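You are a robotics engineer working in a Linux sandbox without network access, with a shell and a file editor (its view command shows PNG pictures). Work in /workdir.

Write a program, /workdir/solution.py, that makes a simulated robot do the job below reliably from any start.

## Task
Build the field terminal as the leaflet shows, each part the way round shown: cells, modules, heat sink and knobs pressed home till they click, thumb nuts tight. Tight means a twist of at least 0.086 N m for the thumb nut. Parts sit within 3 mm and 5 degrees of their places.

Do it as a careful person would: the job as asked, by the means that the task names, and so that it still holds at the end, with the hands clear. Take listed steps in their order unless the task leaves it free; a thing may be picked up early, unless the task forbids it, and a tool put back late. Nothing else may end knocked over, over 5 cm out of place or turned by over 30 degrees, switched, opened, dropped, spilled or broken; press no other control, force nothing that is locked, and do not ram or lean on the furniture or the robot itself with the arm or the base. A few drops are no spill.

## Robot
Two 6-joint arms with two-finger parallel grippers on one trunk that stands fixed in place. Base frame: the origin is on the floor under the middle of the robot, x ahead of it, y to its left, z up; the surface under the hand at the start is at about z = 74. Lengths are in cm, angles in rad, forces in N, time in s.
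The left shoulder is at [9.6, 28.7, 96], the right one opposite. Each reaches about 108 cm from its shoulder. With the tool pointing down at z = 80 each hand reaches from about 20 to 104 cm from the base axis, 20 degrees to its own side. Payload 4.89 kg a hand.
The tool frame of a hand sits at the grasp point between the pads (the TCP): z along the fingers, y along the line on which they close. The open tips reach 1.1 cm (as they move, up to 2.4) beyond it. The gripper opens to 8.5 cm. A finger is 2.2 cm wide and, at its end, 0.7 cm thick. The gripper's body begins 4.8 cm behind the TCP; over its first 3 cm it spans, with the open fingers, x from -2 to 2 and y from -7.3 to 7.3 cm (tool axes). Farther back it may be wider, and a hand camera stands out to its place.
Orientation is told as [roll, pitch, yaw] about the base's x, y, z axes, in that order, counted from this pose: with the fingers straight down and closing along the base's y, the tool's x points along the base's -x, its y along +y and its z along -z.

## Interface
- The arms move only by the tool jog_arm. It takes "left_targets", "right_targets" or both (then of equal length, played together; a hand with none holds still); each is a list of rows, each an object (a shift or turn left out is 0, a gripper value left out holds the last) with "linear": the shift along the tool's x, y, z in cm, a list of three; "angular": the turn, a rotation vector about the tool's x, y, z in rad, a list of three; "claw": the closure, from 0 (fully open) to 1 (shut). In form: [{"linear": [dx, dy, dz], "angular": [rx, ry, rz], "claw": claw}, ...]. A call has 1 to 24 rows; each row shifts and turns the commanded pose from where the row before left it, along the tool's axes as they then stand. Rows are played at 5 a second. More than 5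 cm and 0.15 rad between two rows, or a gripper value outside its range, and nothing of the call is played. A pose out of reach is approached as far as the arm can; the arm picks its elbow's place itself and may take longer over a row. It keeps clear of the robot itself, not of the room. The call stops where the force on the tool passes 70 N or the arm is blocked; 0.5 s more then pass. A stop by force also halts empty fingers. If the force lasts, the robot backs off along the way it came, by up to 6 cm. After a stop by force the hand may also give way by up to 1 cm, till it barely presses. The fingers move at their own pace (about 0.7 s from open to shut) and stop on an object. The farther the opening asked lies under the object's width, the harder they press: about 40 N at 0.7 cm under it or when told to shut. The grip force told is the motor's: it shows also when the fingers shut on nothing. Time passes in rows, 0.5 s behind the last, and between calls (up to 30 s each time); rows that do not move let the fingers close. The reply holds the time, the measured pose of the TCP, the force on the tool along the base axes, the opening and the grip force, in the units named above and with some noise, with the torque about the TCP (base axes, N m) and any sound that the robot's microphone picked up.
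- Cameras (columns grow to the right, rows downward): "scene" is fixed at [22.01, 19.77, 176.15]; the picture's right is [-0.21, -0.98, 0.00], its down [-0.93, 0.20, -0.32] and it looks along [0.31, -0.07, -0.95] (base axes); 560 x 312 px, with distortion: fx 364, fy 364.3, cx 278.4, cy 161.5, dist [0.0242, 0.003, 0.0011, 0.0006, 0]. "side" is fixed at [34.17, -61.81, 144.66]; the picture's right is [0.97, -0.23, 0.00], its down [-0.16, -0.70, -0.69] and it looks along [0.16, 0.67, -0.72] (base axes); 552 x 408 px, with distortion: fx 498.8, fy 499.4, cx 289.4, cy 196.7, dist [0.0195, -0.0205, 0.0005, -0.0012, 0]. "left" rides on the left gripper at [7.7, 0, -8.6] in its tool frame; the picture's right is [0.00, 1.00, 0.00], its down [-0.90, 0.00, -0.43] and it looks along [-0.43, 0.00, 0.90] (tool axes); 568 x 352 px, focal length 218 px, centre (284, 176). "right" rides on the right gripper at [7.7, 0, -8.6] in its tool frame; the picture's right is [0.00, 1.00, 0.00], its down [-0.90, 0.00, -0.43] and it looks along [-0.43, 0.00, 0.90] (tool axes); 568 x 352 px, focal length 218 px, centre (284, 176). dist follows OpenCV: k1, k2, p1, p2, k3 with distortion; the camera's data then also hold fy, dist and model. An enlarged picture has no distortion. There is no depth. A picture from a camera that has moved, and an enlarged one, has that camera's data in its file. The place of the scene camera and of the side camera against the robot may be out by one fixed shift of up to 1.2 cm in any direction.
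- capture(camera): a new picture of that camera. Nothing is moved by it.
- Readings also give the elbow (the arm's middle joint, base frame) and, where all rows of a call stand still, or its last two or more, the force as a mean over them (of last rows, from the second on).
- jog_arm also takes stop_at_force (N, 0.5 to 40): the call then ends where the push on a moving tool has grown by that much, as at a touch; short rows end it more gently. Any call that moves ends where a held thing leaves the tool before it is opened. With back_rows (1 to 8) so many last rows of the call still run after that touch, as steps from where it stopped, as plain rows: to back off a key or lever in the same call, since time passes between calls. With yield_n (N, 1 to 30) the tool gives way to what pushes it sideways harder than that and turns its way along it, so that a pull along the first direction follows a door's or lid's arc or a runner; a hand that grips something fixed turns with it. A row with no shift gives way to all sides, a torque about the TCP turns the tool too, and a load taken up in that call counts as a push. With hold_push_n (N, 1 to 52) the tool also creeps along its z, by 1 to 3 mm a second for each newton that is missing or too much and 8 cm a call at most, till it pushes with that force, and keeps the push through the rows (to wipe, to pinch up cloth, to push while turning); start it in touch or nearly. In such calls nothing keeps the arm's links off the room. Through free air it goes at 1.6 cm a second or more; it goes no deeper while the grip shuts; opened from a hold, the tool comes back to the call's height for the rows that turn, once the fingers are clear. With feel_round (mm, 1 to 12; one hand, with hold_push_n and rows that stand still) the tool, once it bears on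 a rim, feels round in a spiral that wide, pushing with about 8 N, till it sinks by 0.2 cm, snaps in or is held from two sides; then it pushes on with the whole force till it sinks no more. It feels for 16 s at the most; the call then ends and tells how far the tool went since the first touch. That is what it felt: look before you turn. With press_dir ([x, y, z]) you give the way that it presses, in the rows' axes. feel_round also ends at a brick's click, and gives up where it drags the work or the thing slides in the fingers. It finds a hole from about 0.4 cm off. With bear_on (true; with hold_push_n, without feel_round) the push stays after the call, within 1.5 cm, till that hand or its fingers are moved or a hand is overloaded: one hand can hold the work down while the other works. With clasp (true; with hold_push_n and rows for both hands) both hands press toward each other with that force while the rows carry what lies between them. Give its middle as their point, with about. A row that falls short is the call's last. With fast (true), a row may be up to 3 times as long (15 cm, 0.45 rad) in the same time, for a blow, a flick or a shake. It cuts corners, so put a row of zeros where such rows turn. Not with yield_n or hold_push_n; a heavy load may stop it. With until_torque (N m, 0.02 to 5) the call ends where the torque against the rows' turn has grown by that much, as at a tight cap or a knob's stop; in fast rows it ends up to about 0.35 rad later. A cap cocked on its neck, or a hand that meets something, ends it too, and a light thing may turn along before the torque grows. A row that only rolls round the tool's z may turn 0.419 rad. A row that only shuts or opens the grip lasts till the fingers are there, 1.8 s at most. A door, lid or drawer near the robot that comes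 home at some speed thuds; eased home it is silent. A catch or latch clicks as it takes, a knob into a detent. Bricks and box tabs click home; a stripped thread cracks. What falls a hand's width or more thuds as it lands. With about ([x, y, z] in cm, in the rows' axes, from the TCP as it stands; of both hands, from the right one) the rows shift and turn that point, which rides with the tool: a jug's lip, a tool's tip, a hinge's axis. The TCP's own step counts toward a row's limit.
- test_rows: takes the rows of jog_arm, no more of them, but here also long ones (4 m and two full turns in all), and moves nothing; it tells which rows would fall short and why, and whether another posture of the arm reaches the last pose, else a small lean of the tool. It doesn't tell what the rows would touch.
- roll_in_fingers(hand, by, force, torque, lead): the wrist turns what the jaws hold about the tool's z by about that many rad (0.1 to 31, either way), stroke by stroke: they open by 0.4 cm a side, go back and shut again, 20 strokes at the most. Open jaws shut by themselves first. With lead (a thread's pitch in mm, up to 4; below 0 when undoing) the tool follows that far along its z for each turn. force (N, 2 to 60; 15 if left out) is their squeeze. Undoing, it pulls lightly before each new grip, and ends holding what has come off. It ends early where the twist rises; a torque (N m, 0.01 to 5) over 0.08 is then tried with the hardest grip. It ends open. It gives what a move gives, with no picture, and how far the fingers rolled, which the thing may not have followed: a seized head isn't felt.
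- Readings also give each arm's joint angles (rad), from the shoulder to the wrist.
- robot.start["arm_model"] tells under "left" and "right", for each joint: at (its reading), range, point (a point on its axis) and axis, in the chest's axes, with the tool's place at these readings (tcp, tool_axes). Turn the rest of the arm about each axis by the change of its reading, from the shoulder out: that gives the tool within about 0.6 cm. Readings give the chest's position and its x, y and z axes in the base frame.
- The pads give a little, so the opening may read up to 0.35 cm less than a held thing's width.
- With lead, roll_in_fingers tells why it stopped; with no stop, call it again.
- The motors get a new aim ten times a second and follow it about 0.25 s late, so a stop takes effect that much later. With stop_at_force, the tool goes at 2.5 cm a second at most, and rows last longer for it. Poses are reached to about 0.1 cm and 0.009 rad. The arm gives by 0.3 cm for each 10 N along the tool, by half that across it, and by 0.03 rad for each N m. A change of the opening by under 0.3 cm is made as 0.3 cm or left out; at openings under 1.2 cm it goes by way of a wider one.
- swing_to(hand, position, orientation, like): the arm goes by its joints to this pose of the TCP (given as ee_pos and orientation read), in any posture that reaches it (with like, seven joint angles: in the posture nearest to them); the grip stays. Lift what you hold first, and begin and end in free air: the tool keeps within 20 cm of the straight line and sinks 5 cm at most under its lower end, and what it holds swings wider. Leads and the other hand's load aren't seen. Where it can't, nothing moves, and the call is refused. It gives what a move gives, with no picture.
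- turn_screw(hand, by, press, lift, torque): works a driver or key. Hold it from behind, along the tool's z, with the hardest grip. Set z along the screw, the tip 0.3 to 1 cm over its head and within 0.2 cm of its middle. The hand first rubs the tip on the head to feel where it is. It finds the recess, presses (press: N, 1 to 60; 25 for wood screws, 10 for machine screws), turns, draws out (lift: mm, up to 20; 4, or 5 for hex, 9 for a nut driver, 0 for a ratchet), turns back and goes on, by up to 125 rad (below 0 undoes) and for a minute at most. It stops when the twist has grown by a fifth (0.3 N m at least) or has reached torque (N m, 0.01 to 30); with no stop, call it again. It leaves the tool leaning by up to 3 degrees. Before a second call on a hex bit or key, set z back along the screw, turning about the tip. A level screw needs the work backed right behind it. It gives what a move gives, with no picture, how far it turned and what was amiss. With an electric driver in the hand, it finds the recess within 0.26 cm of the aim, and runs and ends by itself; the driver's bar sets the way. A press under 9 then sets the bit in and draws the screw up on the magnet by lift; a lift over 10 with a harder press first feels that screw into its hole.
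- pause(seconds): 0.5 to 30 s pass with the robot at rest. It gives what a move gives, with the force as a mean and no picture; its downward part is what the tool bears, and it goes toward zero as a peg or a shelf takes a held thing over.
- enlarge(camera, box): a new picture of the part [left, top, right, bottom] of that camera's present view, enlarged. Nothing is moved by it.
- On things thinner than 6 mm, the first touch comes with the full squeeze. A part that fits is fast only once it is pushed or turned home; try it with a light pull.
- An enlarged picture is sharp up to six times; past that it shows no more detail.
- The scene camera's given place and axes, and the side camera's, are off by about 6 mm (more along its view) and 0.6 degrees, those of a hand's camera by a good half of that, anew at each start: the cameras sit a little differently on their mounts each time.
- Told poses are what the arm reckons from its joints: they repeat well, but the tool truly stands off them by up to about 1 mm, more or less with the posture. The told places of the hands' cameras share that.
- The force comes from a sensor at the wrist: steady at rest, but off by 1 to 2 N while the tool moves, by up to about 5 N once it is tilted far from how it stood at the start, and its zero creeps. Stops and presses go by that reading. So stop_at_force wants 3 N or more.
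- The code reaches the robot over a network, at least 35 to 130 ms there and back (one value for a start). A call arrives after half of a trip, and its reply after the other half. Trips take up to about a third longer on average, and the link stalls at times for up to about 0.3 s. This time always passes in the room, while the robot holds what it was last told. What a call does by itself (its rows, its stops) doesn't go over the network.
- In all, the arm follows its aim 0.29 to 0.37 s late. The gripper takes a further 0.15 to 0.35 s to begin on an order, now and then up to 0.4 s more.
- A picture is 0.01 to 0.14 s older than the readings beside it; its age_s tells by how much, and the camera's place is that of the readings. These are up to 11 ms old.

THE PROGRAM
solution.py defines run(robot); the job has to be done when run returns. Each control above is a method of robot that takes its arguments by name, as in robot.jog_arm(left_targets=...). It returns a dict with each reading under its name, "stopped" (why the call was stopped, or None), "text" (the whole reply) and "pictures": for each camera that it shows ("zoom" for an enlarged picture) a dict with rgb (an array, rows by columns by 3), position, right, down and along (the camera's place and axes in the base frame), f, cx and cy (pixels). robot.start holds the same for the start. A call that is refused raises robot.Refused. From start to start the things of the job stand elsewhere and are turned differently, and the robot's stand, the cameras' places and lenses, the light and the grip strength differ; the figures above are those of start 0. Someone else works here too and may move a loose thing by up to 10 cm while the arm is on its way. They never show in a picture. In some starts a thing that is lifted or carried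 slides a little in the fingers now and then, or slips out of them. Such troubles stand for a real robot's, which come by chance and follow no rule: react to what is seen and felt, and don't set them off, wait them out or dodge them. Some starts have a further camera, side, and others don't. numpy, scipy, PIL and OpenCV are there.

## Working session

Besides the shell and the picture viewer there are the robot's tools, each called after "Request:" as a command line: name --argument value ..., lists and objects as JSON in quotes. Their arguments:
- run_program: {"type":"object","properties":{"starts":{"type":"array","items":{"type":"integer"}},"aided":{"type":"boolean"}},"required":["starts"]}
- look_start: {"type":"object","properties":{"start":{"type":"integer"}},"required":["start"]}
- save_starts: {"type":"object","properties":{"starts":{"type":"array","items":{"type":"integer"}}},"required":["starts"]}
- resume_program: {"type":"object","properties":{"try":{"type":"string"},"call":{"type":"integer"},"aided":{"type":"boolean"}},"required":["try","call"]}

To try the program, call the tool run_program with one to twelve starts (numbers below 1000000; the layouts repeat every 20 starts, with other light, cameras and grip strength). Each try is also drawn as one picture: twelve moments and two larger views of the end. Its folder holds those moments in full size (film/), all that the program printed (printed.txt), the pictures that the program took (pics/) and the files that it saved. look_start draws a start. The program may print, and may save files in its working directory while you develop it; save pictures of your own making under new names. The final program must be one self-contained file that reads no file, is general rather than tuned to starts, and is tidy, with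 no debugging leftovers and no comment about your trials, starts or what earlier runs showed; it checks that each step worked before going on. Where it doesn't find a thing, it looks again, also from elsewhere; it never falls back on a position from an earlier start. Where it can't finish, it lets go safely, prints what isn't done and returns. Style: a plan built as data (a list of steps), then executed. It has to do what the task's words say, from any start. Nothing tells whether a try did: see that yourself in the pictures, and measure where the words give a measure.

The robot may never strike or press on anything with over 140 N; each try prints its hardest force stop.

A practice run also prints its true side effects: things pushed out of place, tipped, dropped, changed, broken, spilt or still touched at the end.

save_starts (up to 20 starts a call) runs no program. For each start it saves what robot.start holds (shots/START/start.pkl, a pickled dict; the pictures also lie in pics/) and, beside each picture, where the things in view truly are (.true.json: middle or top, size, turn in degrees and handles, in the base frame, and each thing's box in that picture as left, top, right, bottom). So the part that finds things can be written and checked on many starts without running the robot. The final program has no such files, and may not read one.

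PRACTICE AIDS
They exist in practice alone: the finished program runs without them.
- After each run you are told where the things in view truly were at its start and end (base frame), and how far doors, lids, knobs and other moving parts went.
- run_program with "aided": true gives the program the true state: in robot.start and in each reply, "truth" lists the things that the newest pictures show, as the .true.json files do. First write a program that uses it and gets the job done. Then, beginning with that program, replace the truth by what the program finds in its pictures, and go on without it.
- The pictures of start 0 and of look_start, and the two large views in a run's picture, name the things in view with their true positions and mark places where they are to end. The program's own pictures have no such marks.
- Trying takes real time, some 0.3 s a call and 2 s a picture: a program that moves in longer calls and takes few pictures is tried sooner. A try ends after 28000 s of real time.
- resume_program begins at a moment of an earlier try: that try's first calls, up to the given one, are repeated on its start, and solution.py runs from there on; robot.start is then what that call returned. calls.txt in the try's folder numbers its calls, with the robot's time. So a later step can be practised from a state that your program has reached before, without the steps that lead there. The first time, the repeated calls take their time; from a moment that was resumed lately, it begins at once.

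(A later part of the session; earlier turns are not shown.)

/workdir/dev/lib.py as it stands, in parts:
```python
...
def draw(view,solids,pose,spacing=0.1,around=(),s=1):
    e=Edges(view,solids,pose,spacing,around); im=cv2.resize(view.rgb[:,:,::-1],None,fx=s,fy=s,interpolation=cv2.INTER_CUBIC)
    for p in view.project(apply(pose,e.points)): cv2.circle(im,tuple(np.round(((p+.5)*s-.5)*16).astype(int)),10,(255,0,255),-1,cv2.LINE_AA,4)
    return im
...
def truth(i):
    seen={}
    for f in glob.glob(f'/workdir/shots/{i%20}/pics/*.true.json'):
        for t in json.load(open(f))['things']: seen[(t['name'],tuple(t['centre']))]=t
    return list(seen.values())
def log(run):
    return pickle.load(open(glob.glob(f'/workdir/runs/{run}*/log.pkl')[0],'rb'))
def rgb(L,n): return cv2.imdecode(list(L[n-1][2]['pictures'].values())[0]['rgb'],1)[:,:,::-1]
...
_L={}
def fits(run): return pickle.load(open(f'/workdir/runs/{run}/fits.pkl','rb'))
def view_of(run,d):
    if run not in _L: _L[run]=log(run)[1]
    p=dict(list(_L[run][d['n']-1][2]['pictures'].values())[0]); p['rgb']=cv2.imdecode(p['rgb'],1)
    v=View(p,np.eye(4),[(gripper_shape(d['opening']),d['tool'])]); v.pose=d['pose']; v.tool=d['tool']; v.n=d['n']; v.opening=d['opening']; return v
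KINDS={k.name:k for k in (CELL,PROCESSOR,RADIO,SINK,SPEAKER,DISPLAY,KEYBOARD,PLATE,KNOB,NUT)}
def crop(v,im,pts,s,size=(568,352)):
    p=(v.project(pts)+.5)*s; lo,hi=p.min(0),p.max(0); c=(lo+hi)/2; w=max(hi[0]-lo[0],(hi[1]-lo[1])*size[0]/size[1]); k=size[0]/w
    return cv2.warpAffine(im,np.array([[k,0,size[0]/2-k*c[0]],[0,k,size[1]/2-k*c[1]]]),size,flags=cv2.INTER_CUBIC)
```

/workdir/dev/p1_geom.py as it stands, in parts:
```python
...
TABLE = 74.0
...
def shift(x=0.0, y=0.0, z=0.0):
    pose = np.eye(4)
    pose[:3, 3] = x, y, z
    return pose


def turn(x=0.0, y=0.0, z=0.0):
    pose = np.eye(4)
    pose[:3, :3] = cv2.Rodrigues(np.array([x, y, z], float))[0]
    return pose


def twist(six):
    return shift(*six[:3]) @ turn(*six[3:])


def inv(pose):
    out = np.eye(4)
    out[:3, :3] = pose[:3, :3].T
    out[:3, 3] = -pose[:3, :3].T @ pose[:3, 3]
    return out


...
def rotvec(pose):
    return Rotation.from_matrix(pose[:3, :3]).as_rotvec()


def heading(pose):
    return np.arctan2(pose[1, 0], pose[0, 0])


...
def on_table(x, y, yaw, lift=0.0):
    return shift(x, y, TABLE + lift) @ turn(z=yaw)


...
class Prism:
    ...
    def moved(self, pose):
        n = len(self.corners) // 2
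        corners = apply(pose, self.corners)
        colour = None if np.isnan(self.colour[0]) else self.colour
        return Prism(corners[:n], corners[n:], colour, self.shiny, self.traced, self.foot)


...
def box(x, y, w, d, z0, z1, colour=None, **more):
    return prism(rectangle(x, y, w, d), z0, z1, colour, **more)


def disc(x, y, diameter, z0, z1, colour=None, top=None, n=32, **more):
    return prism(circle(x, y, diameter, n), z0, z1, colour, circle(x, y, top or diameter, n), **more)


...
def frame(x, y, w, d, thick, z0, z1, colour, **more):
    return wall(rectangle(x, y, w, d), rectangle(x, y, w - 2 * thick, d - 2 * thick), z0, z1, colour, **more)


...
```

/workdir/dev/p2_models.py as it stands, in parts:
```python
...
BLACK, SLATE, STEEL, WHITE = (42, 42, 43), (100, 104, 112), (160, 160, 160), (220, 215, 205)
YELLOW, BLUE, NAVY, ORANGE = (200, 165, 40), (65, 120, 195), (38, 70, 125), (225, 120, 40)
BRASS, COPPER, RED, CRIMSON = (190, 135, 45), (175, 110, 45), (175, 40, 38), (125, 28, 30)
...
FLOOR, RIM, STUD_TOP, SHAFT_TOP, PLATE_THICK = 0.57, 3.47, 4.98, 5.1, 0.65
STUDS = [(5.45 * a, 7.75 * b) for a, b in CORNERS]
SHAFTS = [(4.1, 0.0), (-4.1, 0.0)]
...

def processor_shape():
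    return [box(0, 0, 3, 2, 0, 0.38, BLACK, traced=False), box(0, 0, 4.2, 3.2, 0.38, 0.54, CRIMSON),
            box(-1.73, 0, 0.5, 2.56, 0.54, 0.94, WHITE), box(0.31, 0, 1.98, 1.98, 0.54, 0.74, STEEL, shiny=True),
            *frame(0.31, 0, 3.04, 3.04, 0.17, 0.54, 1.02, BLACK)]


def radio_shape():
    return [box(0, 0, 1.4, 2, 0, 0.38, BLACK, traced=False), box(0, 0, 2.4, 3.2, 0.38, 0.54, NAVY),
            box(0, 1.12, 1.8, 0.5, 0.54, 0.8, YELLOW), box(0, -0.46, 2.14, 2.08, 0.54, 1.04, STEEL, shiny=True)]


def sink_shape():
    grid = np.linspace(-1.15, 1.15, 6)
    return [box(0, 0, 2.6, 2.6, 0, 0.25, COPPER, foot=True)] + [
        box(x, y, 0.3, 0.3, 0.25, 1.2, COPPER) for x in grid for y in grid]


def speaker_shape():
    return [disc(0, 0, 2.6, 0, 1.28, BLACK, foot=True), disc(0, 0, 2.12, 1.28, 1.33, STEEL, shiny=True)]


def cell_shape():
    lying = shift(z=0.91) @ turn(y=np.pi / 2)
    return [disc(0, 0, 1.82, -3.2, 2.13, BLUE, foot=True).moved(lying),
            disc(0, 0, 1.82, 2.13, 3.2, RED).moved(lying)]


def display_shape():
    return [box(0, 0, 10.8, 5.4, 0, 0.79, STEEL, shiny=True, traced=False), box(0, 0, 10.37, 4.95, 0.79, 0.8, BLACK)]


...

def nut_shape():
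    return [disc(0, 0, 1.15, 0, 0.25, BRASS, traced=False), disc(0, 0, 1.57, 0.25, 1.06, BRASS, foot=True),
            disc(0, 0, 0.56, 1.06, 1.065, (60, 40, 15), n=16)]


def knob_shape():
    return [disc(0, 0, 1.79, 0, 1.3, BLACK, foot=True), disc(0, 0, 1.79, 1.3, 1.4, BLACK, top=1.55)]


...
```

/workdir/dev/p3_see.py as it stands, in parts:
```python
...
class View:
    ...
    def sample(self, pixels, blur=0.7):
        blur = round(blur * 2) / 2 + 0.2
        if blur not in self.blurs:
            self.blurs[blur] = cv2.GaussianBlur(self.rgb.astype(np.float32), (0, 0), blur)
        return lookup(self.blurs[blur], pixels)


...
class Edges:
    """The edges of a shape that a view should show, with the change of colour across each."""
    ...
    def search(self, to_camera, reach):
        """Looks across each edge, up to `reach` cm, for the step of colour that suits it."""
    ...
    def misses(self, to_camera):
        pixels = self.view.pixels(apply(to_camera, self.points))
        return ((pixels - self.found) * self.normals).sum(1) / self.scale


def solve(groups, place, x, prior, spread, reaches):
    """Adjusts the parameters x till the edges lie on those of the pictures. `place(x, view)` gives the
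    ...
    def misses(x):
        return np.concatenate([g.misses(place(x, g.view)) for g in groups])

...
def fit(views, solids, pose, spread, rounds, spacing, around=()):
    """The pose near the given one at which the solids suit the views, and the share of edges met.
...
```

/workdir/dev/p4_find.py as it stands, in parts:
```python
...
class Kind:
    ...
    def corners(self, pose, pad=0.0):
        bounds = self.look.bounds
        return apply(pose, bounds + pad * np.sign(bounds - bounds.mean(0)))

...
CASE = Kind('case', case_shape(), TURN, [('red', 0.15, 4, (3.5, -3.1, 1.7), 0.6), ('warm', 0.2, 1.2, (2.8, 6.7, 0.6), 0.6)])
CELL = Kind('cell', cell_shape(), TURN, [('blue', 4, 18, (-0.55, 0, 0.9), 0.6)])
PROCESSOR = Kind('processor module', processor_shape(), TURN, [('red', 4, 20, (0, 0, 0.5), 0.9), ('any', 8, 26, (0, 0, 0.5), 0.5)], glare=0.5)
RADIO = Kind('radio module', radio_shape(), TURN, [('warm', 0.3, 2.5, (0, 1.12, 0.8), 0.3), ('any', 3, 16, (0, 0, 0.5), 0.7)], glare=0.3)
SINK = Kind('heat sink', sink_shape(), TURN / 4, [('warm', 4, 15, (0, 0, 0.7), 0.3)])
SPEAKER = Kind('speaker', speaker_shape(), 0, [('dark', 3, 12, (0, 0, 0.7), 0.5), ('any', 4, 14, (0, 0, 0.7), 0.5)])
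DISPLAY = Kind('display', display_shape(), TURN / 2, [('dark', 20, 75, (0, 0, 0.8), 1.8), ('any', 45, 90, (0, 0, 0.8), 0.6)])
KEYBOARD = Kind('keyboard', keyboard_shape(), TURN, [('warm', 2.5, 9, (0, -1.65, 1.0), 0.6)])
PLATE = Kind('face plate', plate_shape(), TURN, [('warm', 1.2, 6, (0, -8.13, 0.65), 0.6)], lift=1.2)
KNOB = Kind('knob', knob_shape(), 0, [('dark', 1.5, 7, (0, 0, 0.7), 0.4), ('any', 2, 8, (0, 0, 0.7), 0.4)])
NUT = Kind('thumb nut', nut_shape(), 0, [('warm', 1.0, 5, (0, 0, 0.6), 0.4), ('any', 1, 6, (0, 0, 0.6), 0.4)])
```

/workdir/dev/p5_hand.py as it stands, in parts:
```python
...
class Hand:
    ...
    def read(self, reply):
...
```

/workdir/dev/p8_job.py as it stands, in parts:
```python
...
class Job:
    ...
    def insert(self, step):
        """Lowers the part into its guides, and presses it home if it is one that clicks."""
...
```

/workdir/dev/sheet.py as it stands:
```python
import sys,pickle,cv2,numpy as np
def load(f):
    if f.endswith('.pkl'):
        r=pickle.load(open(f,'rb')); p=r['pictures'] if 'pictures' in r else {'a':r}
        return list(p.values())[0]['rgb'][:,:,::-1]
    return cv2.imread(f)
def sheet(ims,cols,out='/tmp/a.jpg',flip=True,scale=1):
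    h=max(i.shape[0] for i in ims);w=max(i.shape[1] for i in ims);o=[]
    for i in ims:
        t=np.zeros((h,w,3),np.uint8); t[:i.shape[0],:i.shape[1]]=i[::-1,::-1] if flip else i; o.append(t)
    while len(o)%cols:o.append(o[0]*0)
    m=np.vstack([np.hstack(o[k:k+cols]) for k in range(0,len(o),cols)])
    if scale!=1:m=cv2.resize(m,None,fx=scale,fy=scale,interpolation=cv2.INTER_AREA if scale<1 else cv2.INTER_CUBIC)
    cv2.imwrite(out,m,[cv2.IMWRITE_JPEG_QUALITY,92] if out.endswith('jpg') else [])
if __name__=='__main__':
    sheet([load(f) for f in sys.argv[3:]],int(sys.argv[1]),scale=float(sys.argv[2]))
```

View /tmp/a.jpg

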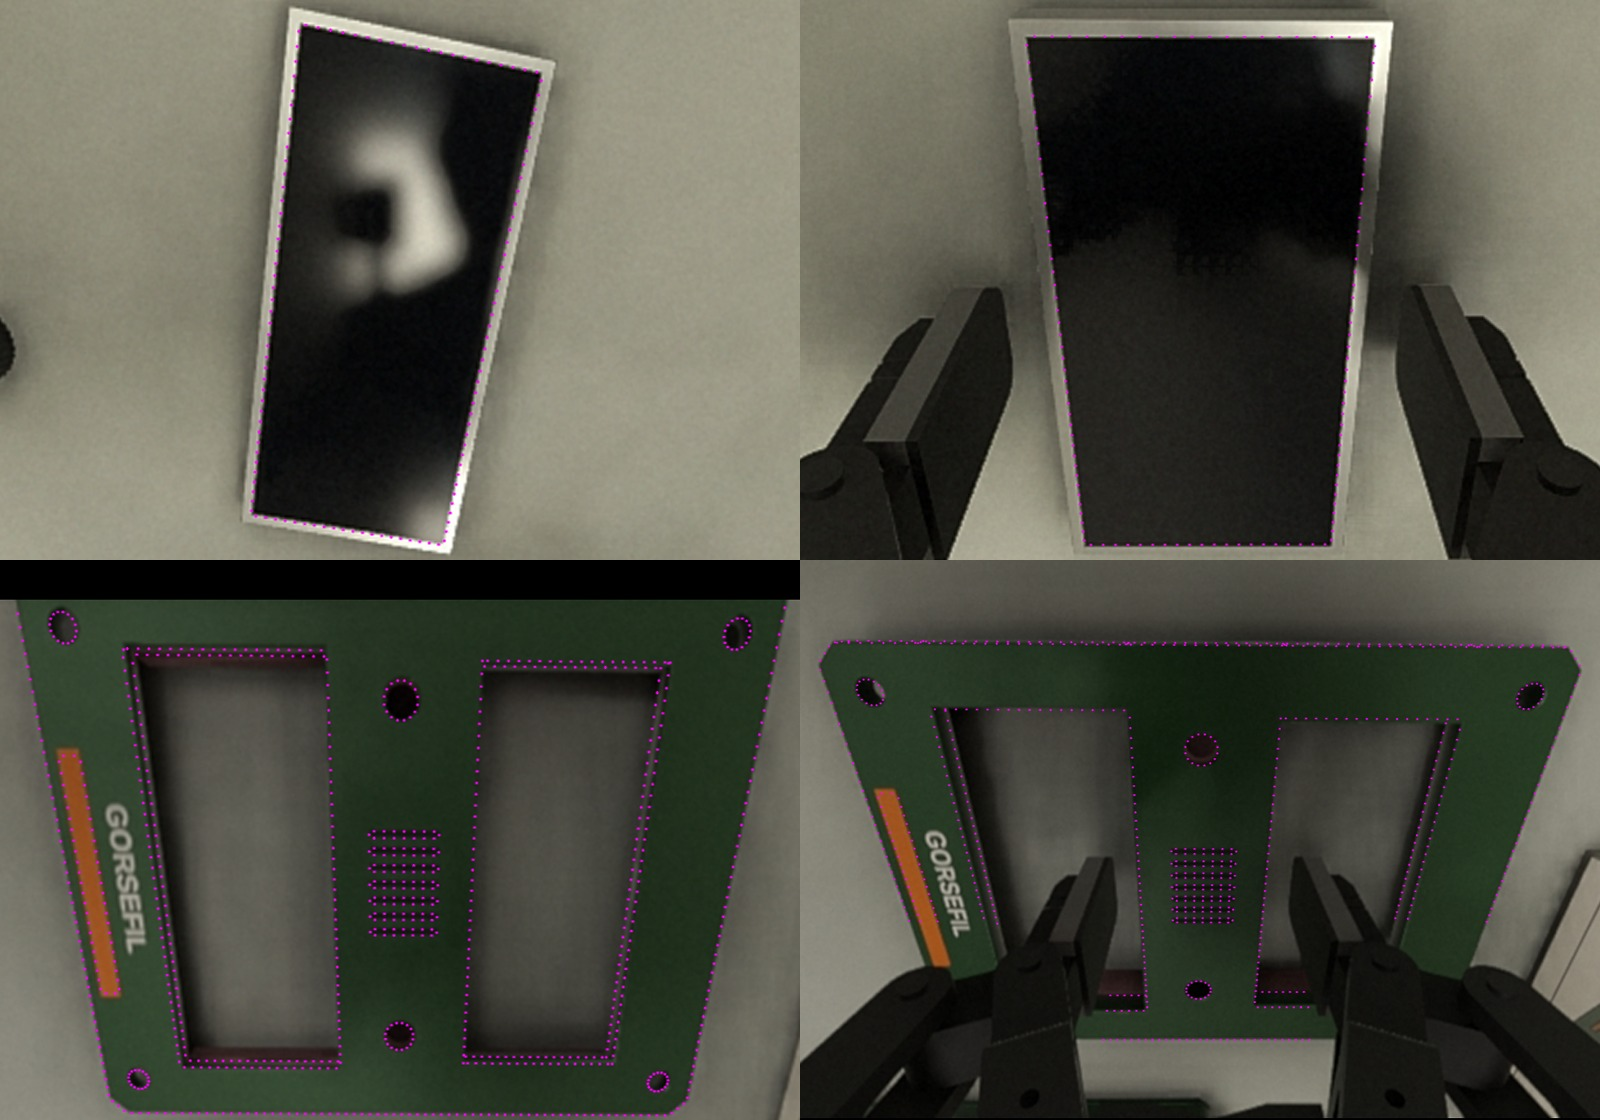

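```bash
cd /workdir && cat >> dev/lib.py <<'E'
def refit(build,P,free,groups,reaches=(.2,.12,.08,.06,.04,.04),spacing=.1,psp=.1,dof=(0,1,5)):
    "shape parameters shared by groups of (views, pose); each pose may move in dof"
    P=dict(P); P0=dict(P); poses=[g[1] for g in groups]; nf=len(free); nd=len(dof)
    for reach in reaches:
        S=build(P); V=np.vstack([s.corners for s in S])
        dV=np.array([(np.vstack([s.corners for s in build({**P,k:P[k]+1e-3})])-V)/1e-3 for k in free]).reshape(nf,len(V),3); off=np.cumsum([0]+[len(s.corners) for s in S])
        E=np.vstack([s.edges[:,:2]+o for s,o in zip(S,off) if s.traced]); A,Bv=V[E[:,0]],V[E[:,1]]-V[E[:,0]]
        rows=[];rs=[];ws=[];gi=[]
        for k,(views,_) in enumerate(groups):
          for v in views:
            g=Edges(v,S,poses[k],spacing)
            if not len(g.points): continue
            T=inv(v.pose)@poses[k]; g.search(T,reach); r=g.misses(T); pts=g.points.copy()
            t=np.clip(((pts[:,None]-A)*Bv).sum(2)/(Bv*Bv).sum(1),0,1); d=np.linalg.norm(A+t[...,None]*Bv-pts[:,None],axis=2); e=d.argmin(1); t=t[np.arange(len(e)),e][:,None]
            J=np.zeros((len(r),nf+nd*len(groups)))
            for j,i in enumerate(dof): J[:,nf+nd*k+j]=(g.misses(T@twist(1e-4*np.eye(6)[i]))-r)/1e-4
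            for j,dv in enumerate(dV):
                g.points=pts+1e-4*(dv[E[e,0]]*(1-t)+dv[E[e,1]]*t); J[:,j]=(g.misses(T)-r)/1e-4
            rows.append(J);rs.append(r);ws.append(g.weight); v.blurs={}
        J,r,w=np.vstack(rows),np.concatenate(rs),np.concatenate(ws)
        sp=np.r_[[psp]*nf,[.3 if i<3 else .05 for i in dof]*len(groups)]; cur=np.r_[[P[k]-P0[k] for k in free],np.zeros(nd*len(groups))]; st=np.zeros(len(sp))
        for width in np.linspace(.8,.25,8)*reach:
            mi=r+J@st; tr=w/(1+(mi/max(width,.02))**2)**2/.05**2
            N=J.T@(J*tr[:,None])+np.diag(sp**-2.); st-=np.linalg.solve(N,J.T@(tr*mi)+(cur+st)/sp**2)
        for k in range(len(groups)):
            x=np.zeros(6); x[list(dof)]=st[nf+nd*k:nf+nd*k+nd]; poses[k]=poses[k]@twist(x)
        for k,d in zip(free,st): P[k]+=d
    sd=np.sqrt(np.diag(np.linalg.inv(N)))
    print('groups',len(groups),'inl',np.mean((np.abs(mi)<.03)&(w>.2)).round(2),'mad',np.median(np.abs(mi[w>.2])).round(4))
    print(', '.join(f'{k}={P[k]:.3f}'+('?' if s>.015 else '') for k,s in zip(free,sd)))
    return P,poses
def grasps(kind,runs):
    return [([view_of(run,d) for d in f['views']],on_table(*f['pose'][:2,3],heading(f['pose']),kind.lift)) for run in runs for f in fits(run) if f['kind']==kind.name and f['where']=='grasp' and len(f['views'])==2 and f['share']>.7]
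E
cat > /tmp/r.py <<'E'
import sys; sys.path.insert(0,'/workdir/dev')
from lib import *
R=['015_start2','015_start6','015_start8','015_start15']
def cell(P):
    ly=shift(z=0.91)@turn(y=np.pi/2); d=P['d']
    return [s.moved(ly) for s in [disc(0,0,P['e'],-P['m']-.02,-P['m'],STEEL,shiny=True,foot=True),disc(0,0,P['bd'],-P['m'],-P['m']+P['b'],BLUE,top=d,foot=True),disc(0,0,d,-P['m']+P['b'],P['r'],BLUE),disc(0,0,d,P['r'],P['p']-P['b'],RED),disc(0,0,d,P['p']-P['b'],P['p'],RED,top=P['bd']),disc(0,0,P['nd'],P['p'],P['n'],STEEL,shiny=True)]]
P=dict(d=1.82,e=1.4,m=3.23,b=.1,bd=1.6,r=2.13,p=3.15,nd=.8,n=3.25)
g=grasps(CELL,R); P,poses=refit(cell,P,['d','e','b','bd','r','p','nd','n'],g)
ims=[crop(v,draw(v,cell(P),p,0.15,s=2),CELL.corners(p,.1),2,(280,560)) for (vs,_),p in list(zip(g,poses))[:6] for v in vs]; sheet(ims,6,flip=False)
def disp(P): return [box(0,0,10.8,5.4,0,P['h']-.01,STEEL,shiny=True,traced=False),box(0,0,P['w'],P['d'],P['h']-.01,P['h'],BLACK)]
refit(disp,dict(w=10.37,d=4.95,h=.8),['w','d','h'],grasps(DISPLAY,R))
def disp(P): return [box(0,0,P['W'],P['D'],0,P['h']-.01,STEEL,shiny=True),box(0,0,P['w'],P['d'],P['h']-.01,P['h'],BLACK)]
refit(disp,dict(w=10.37,d=4.95,h=.8,W=10.8,D=5.4),['w','d','h','W','D'],grasps(DISPLAY,R))
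def radio(P): return [box(0, 0, 1.4, 2, 0, P['z0'], BLACK, traced=False), box(0, 0, P['w'], P['d'], P['z0'], P['z1'], NAVY),
            box(0, P['yy'], P['yw'], P['yd'], P['z1'], P['yz'], YELLOW), box(0, P['cy'], P['cw'], P['cd'], P['z1'], P['cz'], STEEL, shiny=True)]
P=dict(z0=.38,z1=.54,w=2.4,d=3.2,yy=1.12,yw=1.8,yd=.5,yz=.8,cy=-.46,cw=2.14,cd=2.08,cz=1.04); refit(radio,P,list(P)[1:],grasps(RADIO,R))
def proc(P): return [box(0, 0, 3, 2, 0, 0.38, BLACK, traced=False), box(0, 0, P['w'], P['d'], 0.38, P['z1'], CRIMSON),
            box(P['sx'], 0, P['sw'], P['sd'], P['z1'], P['sz'], WHITE), box(P['cx'], 0, P['cw'], P['cw'], P['z1'], P['cz'], STEEL, shiny=True),
            *frame(P['cx'], 0, P['fw'], P['fw'], P['ft'], P['z1'], P['fz'], BLACK)]
P=dict(w=4.2,d=3.2,z1=.54,sx=-1.73,sw=.5,sd=2.56,sz=.94,cx=.31,cw=1.98,cz=.74,fw=3.04,ft=.17,fz=1.02); refit(proc,P,list(P),grasps(PROCESSOR,R))
def sink(P):
    grid = np.linspace(-P['g'], P['g'], 6)
    return [box(0, 0, P['w'], P['w'], 0, P['b'], COPPER, foot=True)] + [box(x, y, P['p'], P['p'], P['b'], P['h'], COPPER) for x in grid for y in grid]
P=dict(g=1.15,w=2.6,b=.25,p=.3,h=1.2); refit(sink,P,list(P),grasps(SINK,R))
def spk(P): return [disc(0, 0, P['d'], 0, P['h'], BLACK, foot=True), disc(0, 0, P['e'], P['h'], P['t'], STEEL, shiny=True)]
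P=dict(d=2.6,h=1.28,e=2.12,t=1.33); refit(spk,P,list(P),grasps(SPEAKER,R),dof=(0,1))
def nut(P): return [disc(0, 0, P['c'], 0, P['z'], BRASS, traced=False), disc(0, 0, P['d'], P['z'], P['h'], BRASS, foot=True),disc(0, 0, P['o'], P['h'], P['h']+.005, (60, 40, 15), n=16)]
P=dict(d=1.57,z=.25,h=1.06,o=.56,c=1.15); refit(nut,P,list(P)[:-1],grasps(NUT,R),dof=(0,1))
def knob(P): return [disc(0, 0, P['d'], 0, P['h'], BLACK, foot=True), disc(0, 0, P['d'], P['h'], P['t'], BLACK, top=P['e'])]
P=dict(d=1.79,h=1.3,t=1.4,e=1.55); refit(knob,P,list(P),grasps(KNOB,R),dof=(0,1))
E
time python3 /tmp/r.py
```

```text
groups 12 inl 0.9 mad 0.0117
d=1.783, e=1.465?, b=0.083, bd=1.589?, r=2.132, p=3.181, nd=0.791?, n=3.299
groups 2 inl 0.98 mad 0.0066
w=10.305, d=4.894, h=0.809
groups 2 inl 0.97 mad 0.0077
w=10.312, d=4.896, h=0.804, W=10.837, D=5.376?
groups 6 inl 0.92 mad 0.0081
z1=0.530, w=2.413, d=3.204, yy=1.157, yw=1.794, yd=0.497, yz=0.779, cy=-0.450, cw=2.161, cd=2.038, cz=1.028
groups 4 inl 0.89 mad 0.0095
w=4.218, d=3.199, z1=0.531, sx=-1.726, sw=0.493, sd=2.594, sz=0.914, cx=0.300, cw=1.951, cz=0.719, fw=3.096, ft=0.222, fz=0.959
groups 4 inl 0.83 mad 0.01
g=1.157, w=2.601, b=0.260?, p=0.300, h=1.122
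groups 4 inl 0.97 mad 0.0056
d=2.595, h=1.249, e=2.116, t=1.304
groups 8 inl 0.8 mad 0.0107
d=1.555, z=0.183?, h=1.077, o=0.570
groups 4 inl 0.94 mad 0.0102
d=1.765, h=1.293?, t=1.387?, e=1.635?
real	0m7.560s
user	0m9.499s
sys	0m0.358s
```

View /tmp/a.jpg

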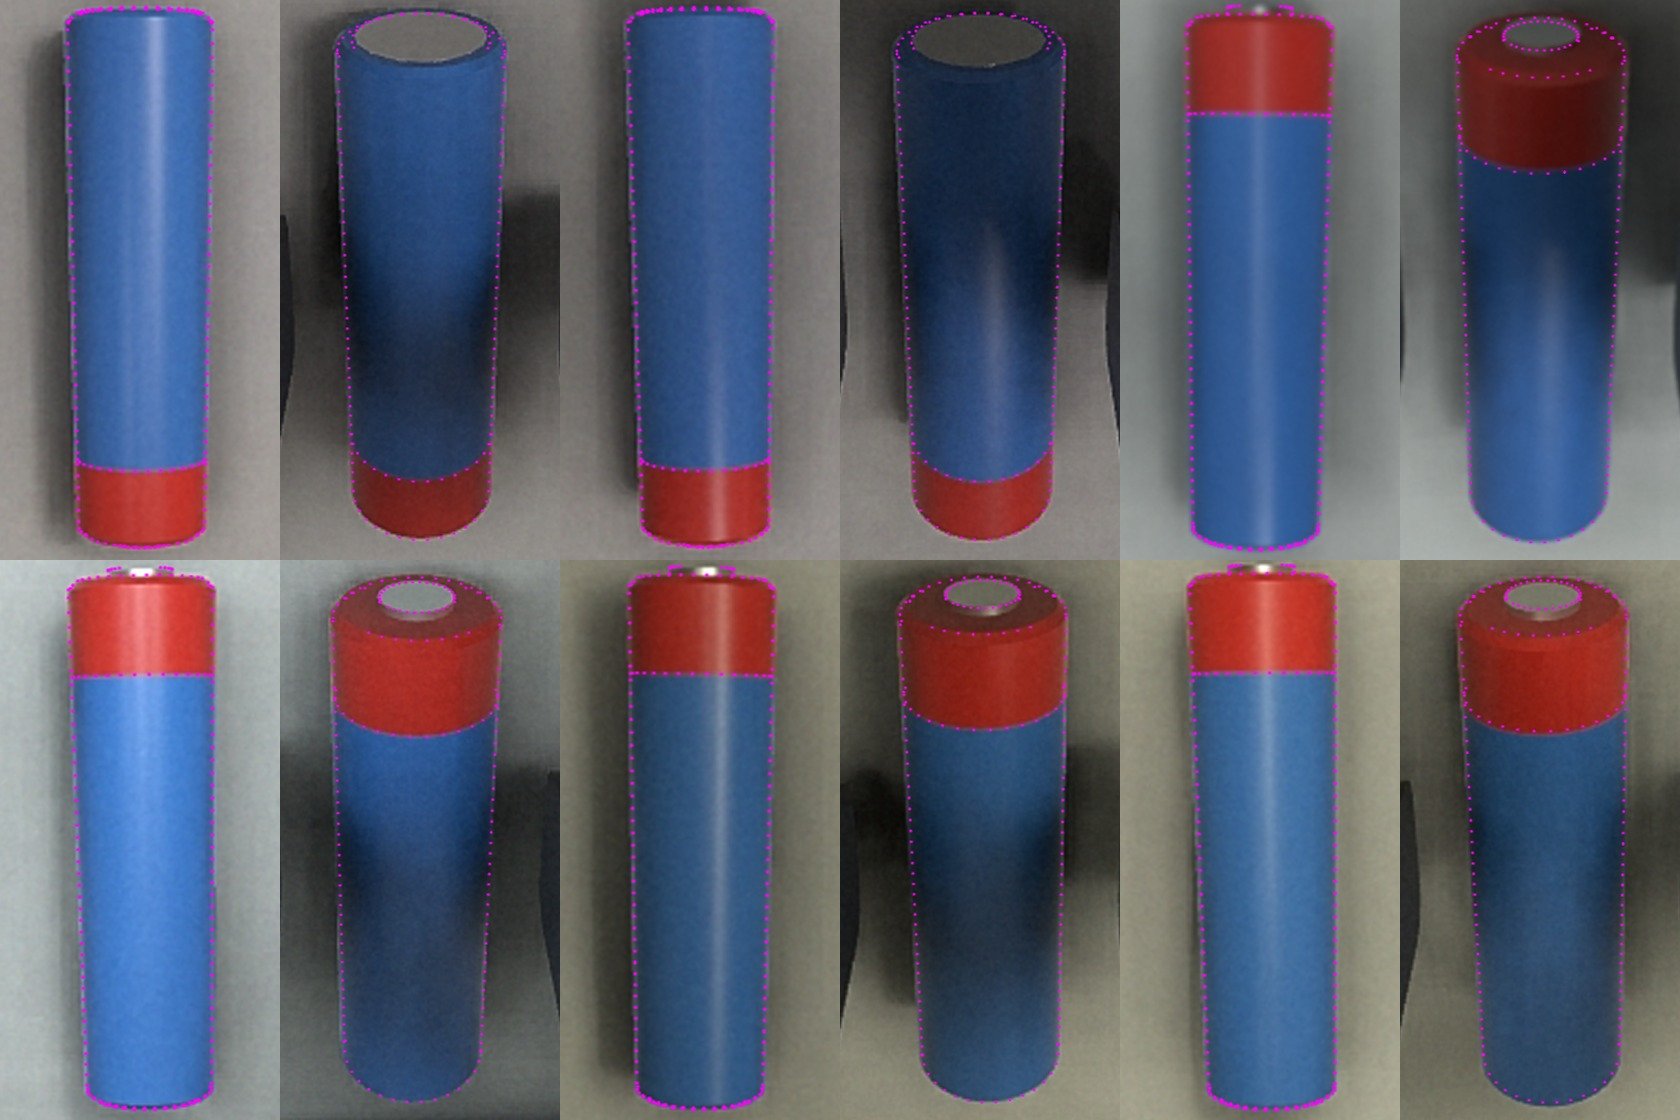

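```bash
cd /workdir && ls runs/015_start6/film; python3 - <<'E'
import sys; sys.path.insert(0,'/workdir/dev')
from lib import *
fs=sorted(glob.glob('/workdir/runs/015_start6/film/*'))
sheet([cv2.imread(f) for f in fs[-2:]],2,flip=False)
P=np.array([t['centre'][:2] for i in range(20) for t in truth(i)]); print(P.min(0),P.max(0))
for i in range(20):
    T=truth(i); P=np.array([t['centre'][:2] for t in T]); c=[t['centre'][:2] for t in T if 'case' in t['name']][0]; print(i,np.round(c),P.min(0).round(),P.max(0).round(),end=' | ')
E
```

```text
00_0s.png
01_24s.png
02_49s.png
03_75s.png
04_102s.png
05_141s.png
06_170s.png
07_214s.png
08_272s.png
09_348s.png
10_430s.png
11_525s.png
[ 30.9 -45.4] [92.7 55.7]
0 [58.  6.] [ 41. -25.] [82. 43.] | 1 [67.  3.] [ 50. -29.] [93. 32.] | 2 [65.  8.] [ 42. -23.] [78. 34.] | 3 [59.  6.] [ 31. -26.] [87. 47.] | 4 [65. -8.] [ 37. -45.] [88. 28.] | 5 [65.  1.] [ 42. -34.] [83. 39.] | 6 [56.  2.] [ 36. -36.] [78. 34.] | 7 [62.  8.] [ 38. -24.] [89. 33.] | 8 [64. -4.] [ 42. -40.] [88. 28.] | 9 [64.  6.] [ 36. -26.] [86. 42.] | 10 [64. -4.] [ 42. -40.] [91. 30.] | 11 [55. -3.] [ 36. -27.] [79. 37.] | 12 [58. 12.] [ 36. -16.] [76. 47.] | 13 [68.  1.] [ 42. -33.] [87. 27.] | 14 [64. 17.] [ 44. -20.] [81. 56.] | 15 [70. -3.] [ 52. -40.] [90. 28.] | 16 [64.  2.] [ 44. -36.] [88. 38.] | 17 [67.  1.] [ 40. -35.] [92. 33.] | 18 [56. -4.] [ 32. -42.] [72. 25.] | 19 [67.  2.] [ 44. -35.] [87. 40.] | 
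```

View /tmp/a.jpg

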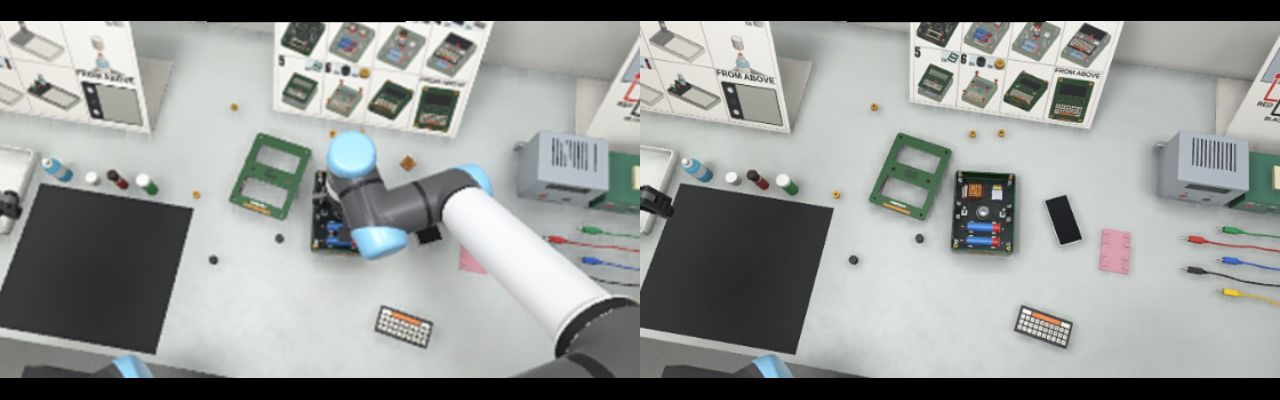

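```bash
cd /workdir && python3 - <<'E'
import re
p='dev/p2_models.py'; s=open(p).read()
def swap(name,new):
    global s
    s,n=re.subn(r'def %s\(\):.*?(?=\n\n\n)'%name,lambda m:new,s,flags=re.S); assert n==1,name
swap('processor_shape','''def processor_shape():
    return [box(0, 0, 3, 2, 0, 0.38, BLACK, traced=False), box(0, 0, 4.21, 3.2, 0.38, 0.53, CRIMSON),
            box(-1.73, 0, 0.5, 2.6, 0.53, 0.92, WHITE), box(0.3, 0, 1.96, 1.96, 0.53, 0.72, STEEL, shiny=True),
            *frame(0.3, 0, 3.09, 3.09, 0.21, 0.53, 0.96, BLACK)]''')
swap('radio_shape','''def radio_shape():
    return [box(0, 0, 1.4, 2, 0, 0.38, BLACK, traced=False), box(0, 0, 2.41, 3.2, 0.38, 0.53, NAVY),
            box(0, 1.15, 1.8, 0.5, 0.53, 0.78, YELLOW), box(0, -0.45, 2.16, 2.04, 0.53, 1.03, STEEL, shiny=True)]''')
swap('sink_shape','''def sink_shape():
    grid = np.linspace(-1.155, 1.155, 6)
    return [box(0, 0, 2.6, 2.6, 0, 0.25, COPPER, foot=True)] + [
        box(x, y, 0.3, 0.3, 0.25, 1.12, COPPER) for x in grid for y in grid]''')
swap('speaker_shape','''def speaker_shape():
    return [disc(0, 0, 2.6, 0, 1.25, BLACK, foot=True), disc(0, 0, 2.12, 1.25, 1.3, STEEL, shiny=True)]''')
swap('cell_shape','''def cell_shape():
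    solids = [disc(0, 0, 1.46, -3.275, -3.255, STEEL, shiny=True, foot=True),
              disc(0, 0, 1.6, -3.255, -3.17, BLUE, top=1.785, foot=True), disc(0, 0, 1.785, -3.17, 2.105, BLUE),
              disc(0, 0, 1.785, 2.105, 3.07, RED), disc(0, 0, 1.785, 3.07, 3.155, RED, top=1.6),
              disc(0, 0, 0.79, 3.155, 3.275, STEEL, shiny=True)]
    return [solid.moved(shift(z=0.91) @ turn(y=np.pi / 2)) for solid in solids]''')
swap('display_shape','''def display_shape():
    return [box(0, 0, 10.8, 5.4, 0, 0.79, STEEL, shiny=True, traced=False), box(0, 0, 10.31, 4.9, 0.79, 0.8, BLACK)]''')
swap('nut_shape','''def nut_shape():
    return [disc(0, 0, 1.15, 0, 0.22, BRASS, traced=False), disc(0, 0, 1.56, 0.22, 1.07, BRASS, foot=True),
            disc(0, 0, 0.57, 1.07, 1.075, (60, 40, 15), n=16)]''')
swap('knob_shape','''def knob_shape():
    return [disc(0, 0, 1.77, 0, 1.3, BLACK, foot=True), disc(0, 0, 1.77, 1.3, 1.39, BLACK, top=1.6)]''')
open(p,'w').write(s)
E
cat > /tmp/s.py <<'E'
import sys; sys.path.insert(0,'/workdir/dev')
from lib import *
COARSE, FINE = ((0.6, 0.4), (0.25, 0.15, 0.1, 0.06)), ((0.3, 0.2), (0.15, 0.1, 0.06))
def freedom(kind, slide, sink, tilt, spin): return slide, slide, sink, 0 if kind is CELL else tilt, tilt, spin if kind.period else 0
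def six(p): return np.r_[p[:3,3],rotvec(p)]
SEAT=[(RADIO,(2.8,4.8,FLOOR)),(PROCESSOR,(-2.3,4.8,FLOOR)),(CELL,(0,-6.2,.66)),(CELL,(0,-3.1,.66)),(SPEAKER,(0,.3,FLOOR)),(SINK,(-2,4.8,FLOOR+.72)),(DISPLAY,(0,4.1,2.65)),(KEYBOARD,(0,-4.1,2.65)),(PLATE,(0,0,RIM+.05))]+[(KNOB,(x,y,4.25)) for x,y in SHAFTS]+[(NUT,(x,y,4.2)) for x,y in STUDS]
def built(k): return CASE.solids+[s.moved(shift(*p)) for kd,p in SEAT[:k] for s in kd.solids]
def held(run):
    "per insertion: kind, first view+pose, second view, around"
    F=fits(run); last=None; k=0; out=[]
    for f in F:
        if f['where']=='inspect': k+=1
        if f['where']=='grasp' and len(f['views'])==2: last=[f,None]
        if f['where']=='measure_load' and last:
            if last[1] is None: last[1]=f
            elif f['n']!=last[1]['n']: out.append((KINDS[f['kind']],last[0],last[1],f,[(built(k),f['case'])])); last=None
    return out
if __name__=='__main__':
  for run in sys.argv[1:]:
    for kind,g,a,b,around in held(run):
        gv=[view_of(run,d) for d in g['views']]; p0,s0=fit(gv,kind.solids,g['guess'],freedom(kind,1,.15,0,.2),FINE,.1)
        va,vb=view_of(run,a['views'][0]),view_of(run,b['views'][0])
        pa,sa=fit([va],kind.solids,p0,freedom(kind,.3,.01,.003,.05),FINE,.08); T=vb.tool@inv(va.tool)
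        pb,sb=fit([vb],kind.solids,T@pa,freedom(kind,.3,.01,.003,.05),FINE,.08,around)
        fa,sfa=fit([va],kind.solids,pa,freedom(kind,.5,.4,.1,.05),FINE,.08); fb,sfb=fit([vb],kind.solids,pb,freedom(kind,.5,.4,.1,.05),FINE,.08,around)
        tl=lambda p,q,v:(inv(v.tool)@p-inv(v.tool)@q)[:3,3]
        print(f'{kind.name[:6]:6} z{p0[2,3]-TABLE-kind.lift:5.2f} {s0:.2f} {sa:.2f} steady',tl(pb,T@pa,vb),f'{sb:.2f} freeA',tl(fa,pa,va),f'{sfa:.2f} freeB',tl(fb,T@pa,vb),f'{sfb:.2f}',rotvec(inv(T@pa)@fb)[:2])
E
(python3 /tmp/s.py 015_start2 015_start6 > /tmp/1.txt & python3 /tmp/s.py 015_start8 015_start15 > /tmp/2.txt; wait); cat /tmp/1.txt /tmp/2.txt | sed 's/ \+/ /g'
```

```text
radio z-0.06 0.96 1.00 steady [ 0.033 -0.03 -0.002] 0.98 freeA [ 0.007 -0.017 -0.018] 1.00 freeB [ 0.008 -0.033 0.004] 0.97 [-0.019 0.003]
proces z 0.05 0.91 0.85 steady [-0.006 -0.007 0.002] 0.87 freeA [-0.045 0. 0.055] 0.82 freeB [-0.063 -0.014 0.072] 0.84 [0.012 0.013]
cell z-0.02 0.99 0.95 steady [ 0.05 -0.025 -0.003] 0.65 freeA [-0.011 0. 0.011] 0.96 freeB [ 0.197 0.004 -0.246] 0.92 [0. 0.029]
cell z 0.01 0.97 0.93 steady [ 0.07 0.05 -0.005] 0.70 freeA [-0.073 -0.002 0.1 ] 0.95 freeB [ 0.233 0.074 -0.239] 0.92 [0. 0.038]
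speake z 0.01 0.98 0.98 steady [ 0.021 -0.004 -0. ] 0.97 freeA [-0.055 0.001 0.033] 0.96 freeB [ 0.037 -0.001 -0.054] 0.92 [ 0.001 -0.053]
heat s z 0.01 0.94 0.91 steady [-0.007 0.049 -0.004] 0.98 freeA [ 0.085 -0.001 -0.108] 0.91 freeB [ 0.005 0.048 -0.028] 0.98 [-0.002 -0.006]
displa z 0.01 1.00 1.00 steady [ 0.025 -0.047 0.013] 1.00 freeA [0.002 0. 0.002] 1.00 freeB [ 0.02 -0.048 0.023] 1.00 [ 0.002 -0.006]
keyboa z-0.04 0.98 0.98 steady [-0.029 0.031 0.005] 0.96 freeA [-0.01 0. 0.017] 0.97 freeB [-0.039 0.031 0.019] 0.96 [-0. 0.005]
face p z 0.00 0.76 0.75 steady [0.037 0.017 0.006] 0.72 freeA [ 0.001 -0.007 0.001] 0.75 freeB [0.036 0.017 0.007] 0.72 [-0.001 -0.001]
knob z 0.01 0.99 0.97 steady [ 0.043 -0.005 0.001] 0.87 freeA [ 0.012 -0.003 0.01 ] 0.97 freeB [-0.095 0.027 0.191] 0.97 [0.018 0.025]
knob z-0.03 1.00 1.00 steady [ 0.023 0.04 -0. ] 0.97 freeA [-0.005 -0.013 0.03 ] 1.00 freeB [-0.017 0.033 0.075] 1.00 [-0.021 0.014]
thumb z-0.00 0.94 0.90 steady [-0.077 0.01 -0. ] 1.00 freeA [ 0.074 -0.01 -0.078] 0.91 freeB [-0.187 0.011 0.102] 0.99 [ 0.029 -0.011]
thumb z-0.02 0.94 0.97 steady [-0.033 -0. 0. ] 0.82 freeA [ 0.06 -0.006 -0.07 ] 0.99 freeB [-0.049 -0.002 -0.036] 0.82 [-0.016 -0.046]
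thumb z 0.05 0.95 0.90 steady [0.061 0.006 0.001] 0.99 freeA [ 0.039 0.027 -0.032] 0.90 freeB [-0.097 0.018 0.176] 0.99 [ 0.005 -0.024]
thumb z 0.02 0.96 0.95 steady [-0.049 0.023 0.001] 0.86 freeA [ 0.108 -0.017 -0.1 ] 0.95 freeB [-0.131 0.009 0.084] 0.85 [-0.017 -0.026]
radio z-0.03 0.88 0.96 steady [-0.088 0.091 -0.003] 0.94 freeA [ 0.043 0.025 -0.077] 0.97 freeB [ 0.088 0.13 -0.238] 0.74 [-0.035 -0.024]
proces z-0.00 0.91 0.97 steady [-0.082 -0.003 -0.005] 0.95 freeA [ 0.025 -0.016 -0.049] 0.96 freeB [-0.002 -0.018 -0.128] 0.94 [-0.023 0.002]
cell z-0.06 0.93 0.91 steady [-0.027 0.002 -0.002] 0.67 freeA [ 0.041 0.007 -0.1 ] 0.98 freeB [ 0.114 0.034 -0.253] 0.93 [-0. -0.006]
cell z-0.03 0.96 0.97 steady [-0.048 0.059 -0.005] 0.88 freeA [ 0.049 -0.002 -0.059] 0.98 freeB [ 0.068 0.048 -0.149] 0.96 [ 0. -0.013]
speake z 0.01 0.97 0.98 steady [-0.008 0.003 -0.003] 0.99 freeA [ 0.009 -0.001 -0.014] 0.97 freeB [ 0.061 0.003 -0.091] 0.99 [0. 0.003]
heat s z 0.03 0.91 0.90 steady [ 0.043 -0.023 -0.002] 0.97 freeA [ 0.009 0.004 -0.025] 0.90 freeB [ 0.032 -0.015 -0.003] 0.96 [-0.013 -0.01 ]
radio z 0.03 0.94 1.00 steady [-0.111 -0.055 -0.001] 0.94 freeA [-0.034 0.023 0.024] 1.00 freeB [-0.152 -0.032 0.03 ] 0.95 [-0.02 -0.025]
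proces z-0.00 0.93 0.88 steady [-0.03 0.04 -0.003] 0.85 freeA [ 0.035 0.005 -0.046] 0.89 freeB [-0.02 0.043 -0.019] 0.83 [-0.011 0.007]
cell z-0.03 0.96 0.98 steady [-0.016 0. -0.003] 0.80 freeA [ 0.023 0.004 -0.048] 0.99 freeB [ 0.091 0.024 -0.174] 0.93 [-0. -0.009]
cell z 0.07 0.99 0.97 steady [-0.023 0.095 -0.001] 0.84 freeA [ 0.024 0.001 -0.032] 0.99 freeB [ 0.045 0.109 -0.087] 0.87 [-0. -0.01]
speake z 0.01 0.99 1.00 steady [-0.019 0.04 -0.001] 0.99 freeA [-0.051 -0.005 0.03 ] 0.99 freeB [-0.002 0.039 -0.062] 0.95 [-0.032 -0.046]
heat s z 0.10 0.90 0.89 steady [-0.014 -0.057 0.004] 0.98 freeA [ 0.021 0.002 -0.02 ] 0.89 freeB [-0.056 -0.058 0.053] 0.98 [ 0.002 -0.007]
displa z-0.01 1.00 1.00 steady [ 0.015 -0.054 -0. ] 1.00 freeA [ 0.004 0.001 -0.012] 1.00 freeB [ 0.02 -0.053 -0.006] 1.00 [0.002 0.002]
keyboa z-0.02 0.97 0.98 steady [-0.042 0.007 0.009] 0.97 freeA [-0.019 -0. 0.026] 0.98 freeB [-0.061 0.004 0.036] 0.97 [0.002 0.004]
face p z-0.00 0.74 0.73 steady [0.004 0.01 0.001] 0.74 freeA [ 0.001 -0.008 -0.001] 0.73 freeB [ 0.005 0.008 -0.005] 0.73 [ 0.001 -0.003]
knob z 0.01 0.97 0.95 steady [-0.012 0.036 0. ] 0.92 freeA [-0.009 0.015 0.035] 0.96 freeB [-0.028 0.042 0.022] 0.88 [ 0.013 -0.005]
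knob z 0.03 1.00 1.00 steady [0.016 0.089 0. ] 0.91 freeA [-0.036 0.003 0.078] 1.00 freeB [-0.102 0.076 0.209] 0.94 [0.01 0.011]
thumb z 0.03 0.75 0.74 steady [-0.014 -0.007 0. ] 0.97 freeA [ 0.009 -0.006 -0.005] 0.74 freeB [-0.135 -0.012 0.142] 0.96 [-0.02 -0.01]
thumb z-0.02 0.75 0.76 steady [ 0.03 0.021 -0. ] 0.82 freeA [ 0.039 -0.001 -0.049] 0.78 freeB [0.008 0.031 0.008] 0.75 [ 0.003 -0.024]
thumb z-0.04 0.81 0.76 steady [-0.012 -0.033 0. ] 0.88 freeA [ 0.125 0.003 -0.124] 0.85 freeB [-0.062 -0.037 0.045] 0.88 [-0.006 -0.022]
thumb z-0.03 0.84 0.74 steady [0.038 0.023 0.001] 0.85 freeA [ 0.051 -0.002 -0.065] 0.73 freeB [-0.019 0.034 0.061] 0.86 [ 0.001 -0.023]
radio z-0.01 0.91 0.88 steady [-0.036 0.018 -0.002] 0.98 freeA [ 0. -0.04 -0.002] 0.92 freeB [-0.024 -0.002 -0.036] 0.98 [-0.008 0.024]
proces z-0.02 0.99 0.98 steady [ 0.002 0.025 -0.002] 0.84 freeA [ 0.001 -0.008 -0.002] 0.97 freeB [-0.012 0.022 0.012] 0.83 [0.009 0.01 ]
cell z-0.03 0.99 0.95 steady [ 0.024 -0.001 -0.003] 0.71 freeA [-0.008 0. 0.011] 0.96 freeB [ 0.161 -0.01 -0.232] 0.91 [-0. 0.028]
cell z-0.01 0.98 0.96 steady [0.135 0.033 0.001] 0.84 freeA [-0.025 0.001 0.036] 0.97 freeB [ 0.206 0.035 -0.05 ] 0.92 [-0. 0.04]
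speake z-0.01 0.95 0.95 steady [-0.004 0.01 0.001] 0.99 freeA [-0.053 -0.008 0.033] 0.99 freeB [-0.002 -0.002 -0.033] 0.95 [-0.024 -0.048]
heat s z-0.03 0.87 0.90 steady [-0.187 -0.053 0.005] 0.64 freeA [ 0.039 -0.002 -0.052] 0.90 freeB [-0.384 -0.031 0.327] 0.72 [-0.016 -0.026]
```

```bash
cd /workdir && cat > /tmp/b.py <<'E'
import sys; sys.path.insert(0,'/workdir/dev'); sys.path.insert(0,'/tmp')
from s import *
# edge misses against the brightness step, per camera and zoom
for run in sys.argv[1:]:
  rows=[]
  for kind,g,a,b,around in held(run):
    for f,ar in ((a,[]),(b,around)):
        v=view_of(run,f['views'][0]); p,s=fit([v],kind.solids,f['pose'],freedom(kind,.3,.01,.003,.05),FINE,.08,ar)
        e=Edges(v,kind.solids,p,.08,ar); T=inv(v.pose)@p; e.search(T,.08); m=e.misses(T)*e.scale
        lum=lambda k:v.sample(e.found+k*e.normals,.7).mean(-1)+10
        r=np.log(lum(3)/lum(-3)); ok=e.weight>.5
        side=_L[run][v.n-1][1]['camera'] if False else log_side(run,v.n) if False else __import__('lib')._L[run][v.n-1][1]['camera']
        rows+=[(side=='left',x,y,v.f/218,sc) for x,y,sc in zip(r[ok],m[ok],e.scale[ok])]
  R=np.array(rows,float)
  for left in (0,1):
   for z0,z1 in ((1,2.6),(2.6,7)):
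    Q=R[(R[:,0]==left)&(R[:,3]>=z0)&(R[:,3]<z1)]
    if len(Q)>50: print(run,'left' if left else 'right',f'zoom {Q[:,3].mean():.1f} px/cm {Q[:,4].mean():.0f}',[(round(float(np.median(Q[k,2])),2) if k.sum()>15 else None) for lo,hi in zip([-3,-1,-.5,-.15,.15,.5,1],[-1,-.5,-.15,.15,.5,1,3]) for k in [(Q[:,1]>lo)&(Q[:,1]<=hi)]])
E
sed -i "s/side=_L.*else __import__/side=__import__/" /tmp/b.py
(python3 /tmp/b.py 015_start2 015_start6 > /tmp/1.txt & python3 /tmp/b.py 015_start8 015_start15 > /tmp/2.txt; wait); cat /tmp/1.txt /tmp/2.txt
python3 - <<'E'
import sys; sys.path.insert(0,'/workdir/dev')
from lib import *
s,L=log('015_start2')
F=fits('015_start2'); ns=[f['n'] for f in F if f['kind']=='cell' and f['where']=='measure_load'][::2]
for n in ns[:2]:
    im=rgb(L,n); print(n); r=100; k=np.argmax((im[r,:,2].astype(int)-im[r,:,0])>40); print(im[r-2:r+3,k-8:k+6].mean(0).round().astype(int).T)
E
```

```text
015_start2 right zoom 1.7 px/cm 31 [0.13, 0.37, 0.3, -0.13, -0.37, -0.16, -0.29]
015_start2 right zoom 3.5 px/cm 60 [-0.04, -0.05, 0.23, -0.03, -0.2, -0.02, 0.12]
015_start2 left zoom 1.2 px/cm 23 [-0.63, -0.19, -1.59, 0.12, -0.13, 0.12, 0.13]
015_start2 left zoom 3.4 px/cm 60 [-0.16, 0.0, 0.29, -0.01, 0.13, -0.1, 0.4]
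015_start6 right zoom 2.3 px/cm 40 [-1.09, -2.0, -0.26, 0.09, -0.38, -0.56, None]
015_start6 right zoom 3.4 px/cm 59 [-0.71, -0.44, 0.02, -0.37, 0.02, 0.09, 0.14]
015_start6 left zoom 2.3 px/cm 41 [-1.19, -0.5, -0.38, -0.43, -0.59, -1.25, None]
015_start8 right zoom 1.8 px/cm 31 [0.13, 0.13, 0.27, 0.06, -0.16, -0.13, -0.23]
015_start8 right zoom 3.6 px/cm 58 [-0.13, -0.14, -0.0, -0.07, -0.1, -0.06, 0.15]
015_start8 left zoom 1.3 px/cm 24 [-0.2, -0.58, -1.74, -0.12, 0.08, 0.08, 0.13]
015_start8 left zoom 3.5 px/cm 61 [-0.66, -0.11, -0.05, -0.03, 0.02, -0.03, None]
015_start15 right zoom 2.3 px/cm 40 [-0.45, -0.3, -0.12, -0.3, -1.19, -0.27, None]
015_start15 right zoom 3.5 px/cm 59 [0.01, -0.08, 0.02, -0.1, -0.17, -0.08, 0.23]
149
[]
155
[[127 126 126 128 125 125 129  95  53  58  32  10  20  24]
 [141 140 140 142 140 139 144 114  78  83  49  19  25  28]
 [154 152 152 155 152 150 155 126  90  91  51  15  17  18]]
```

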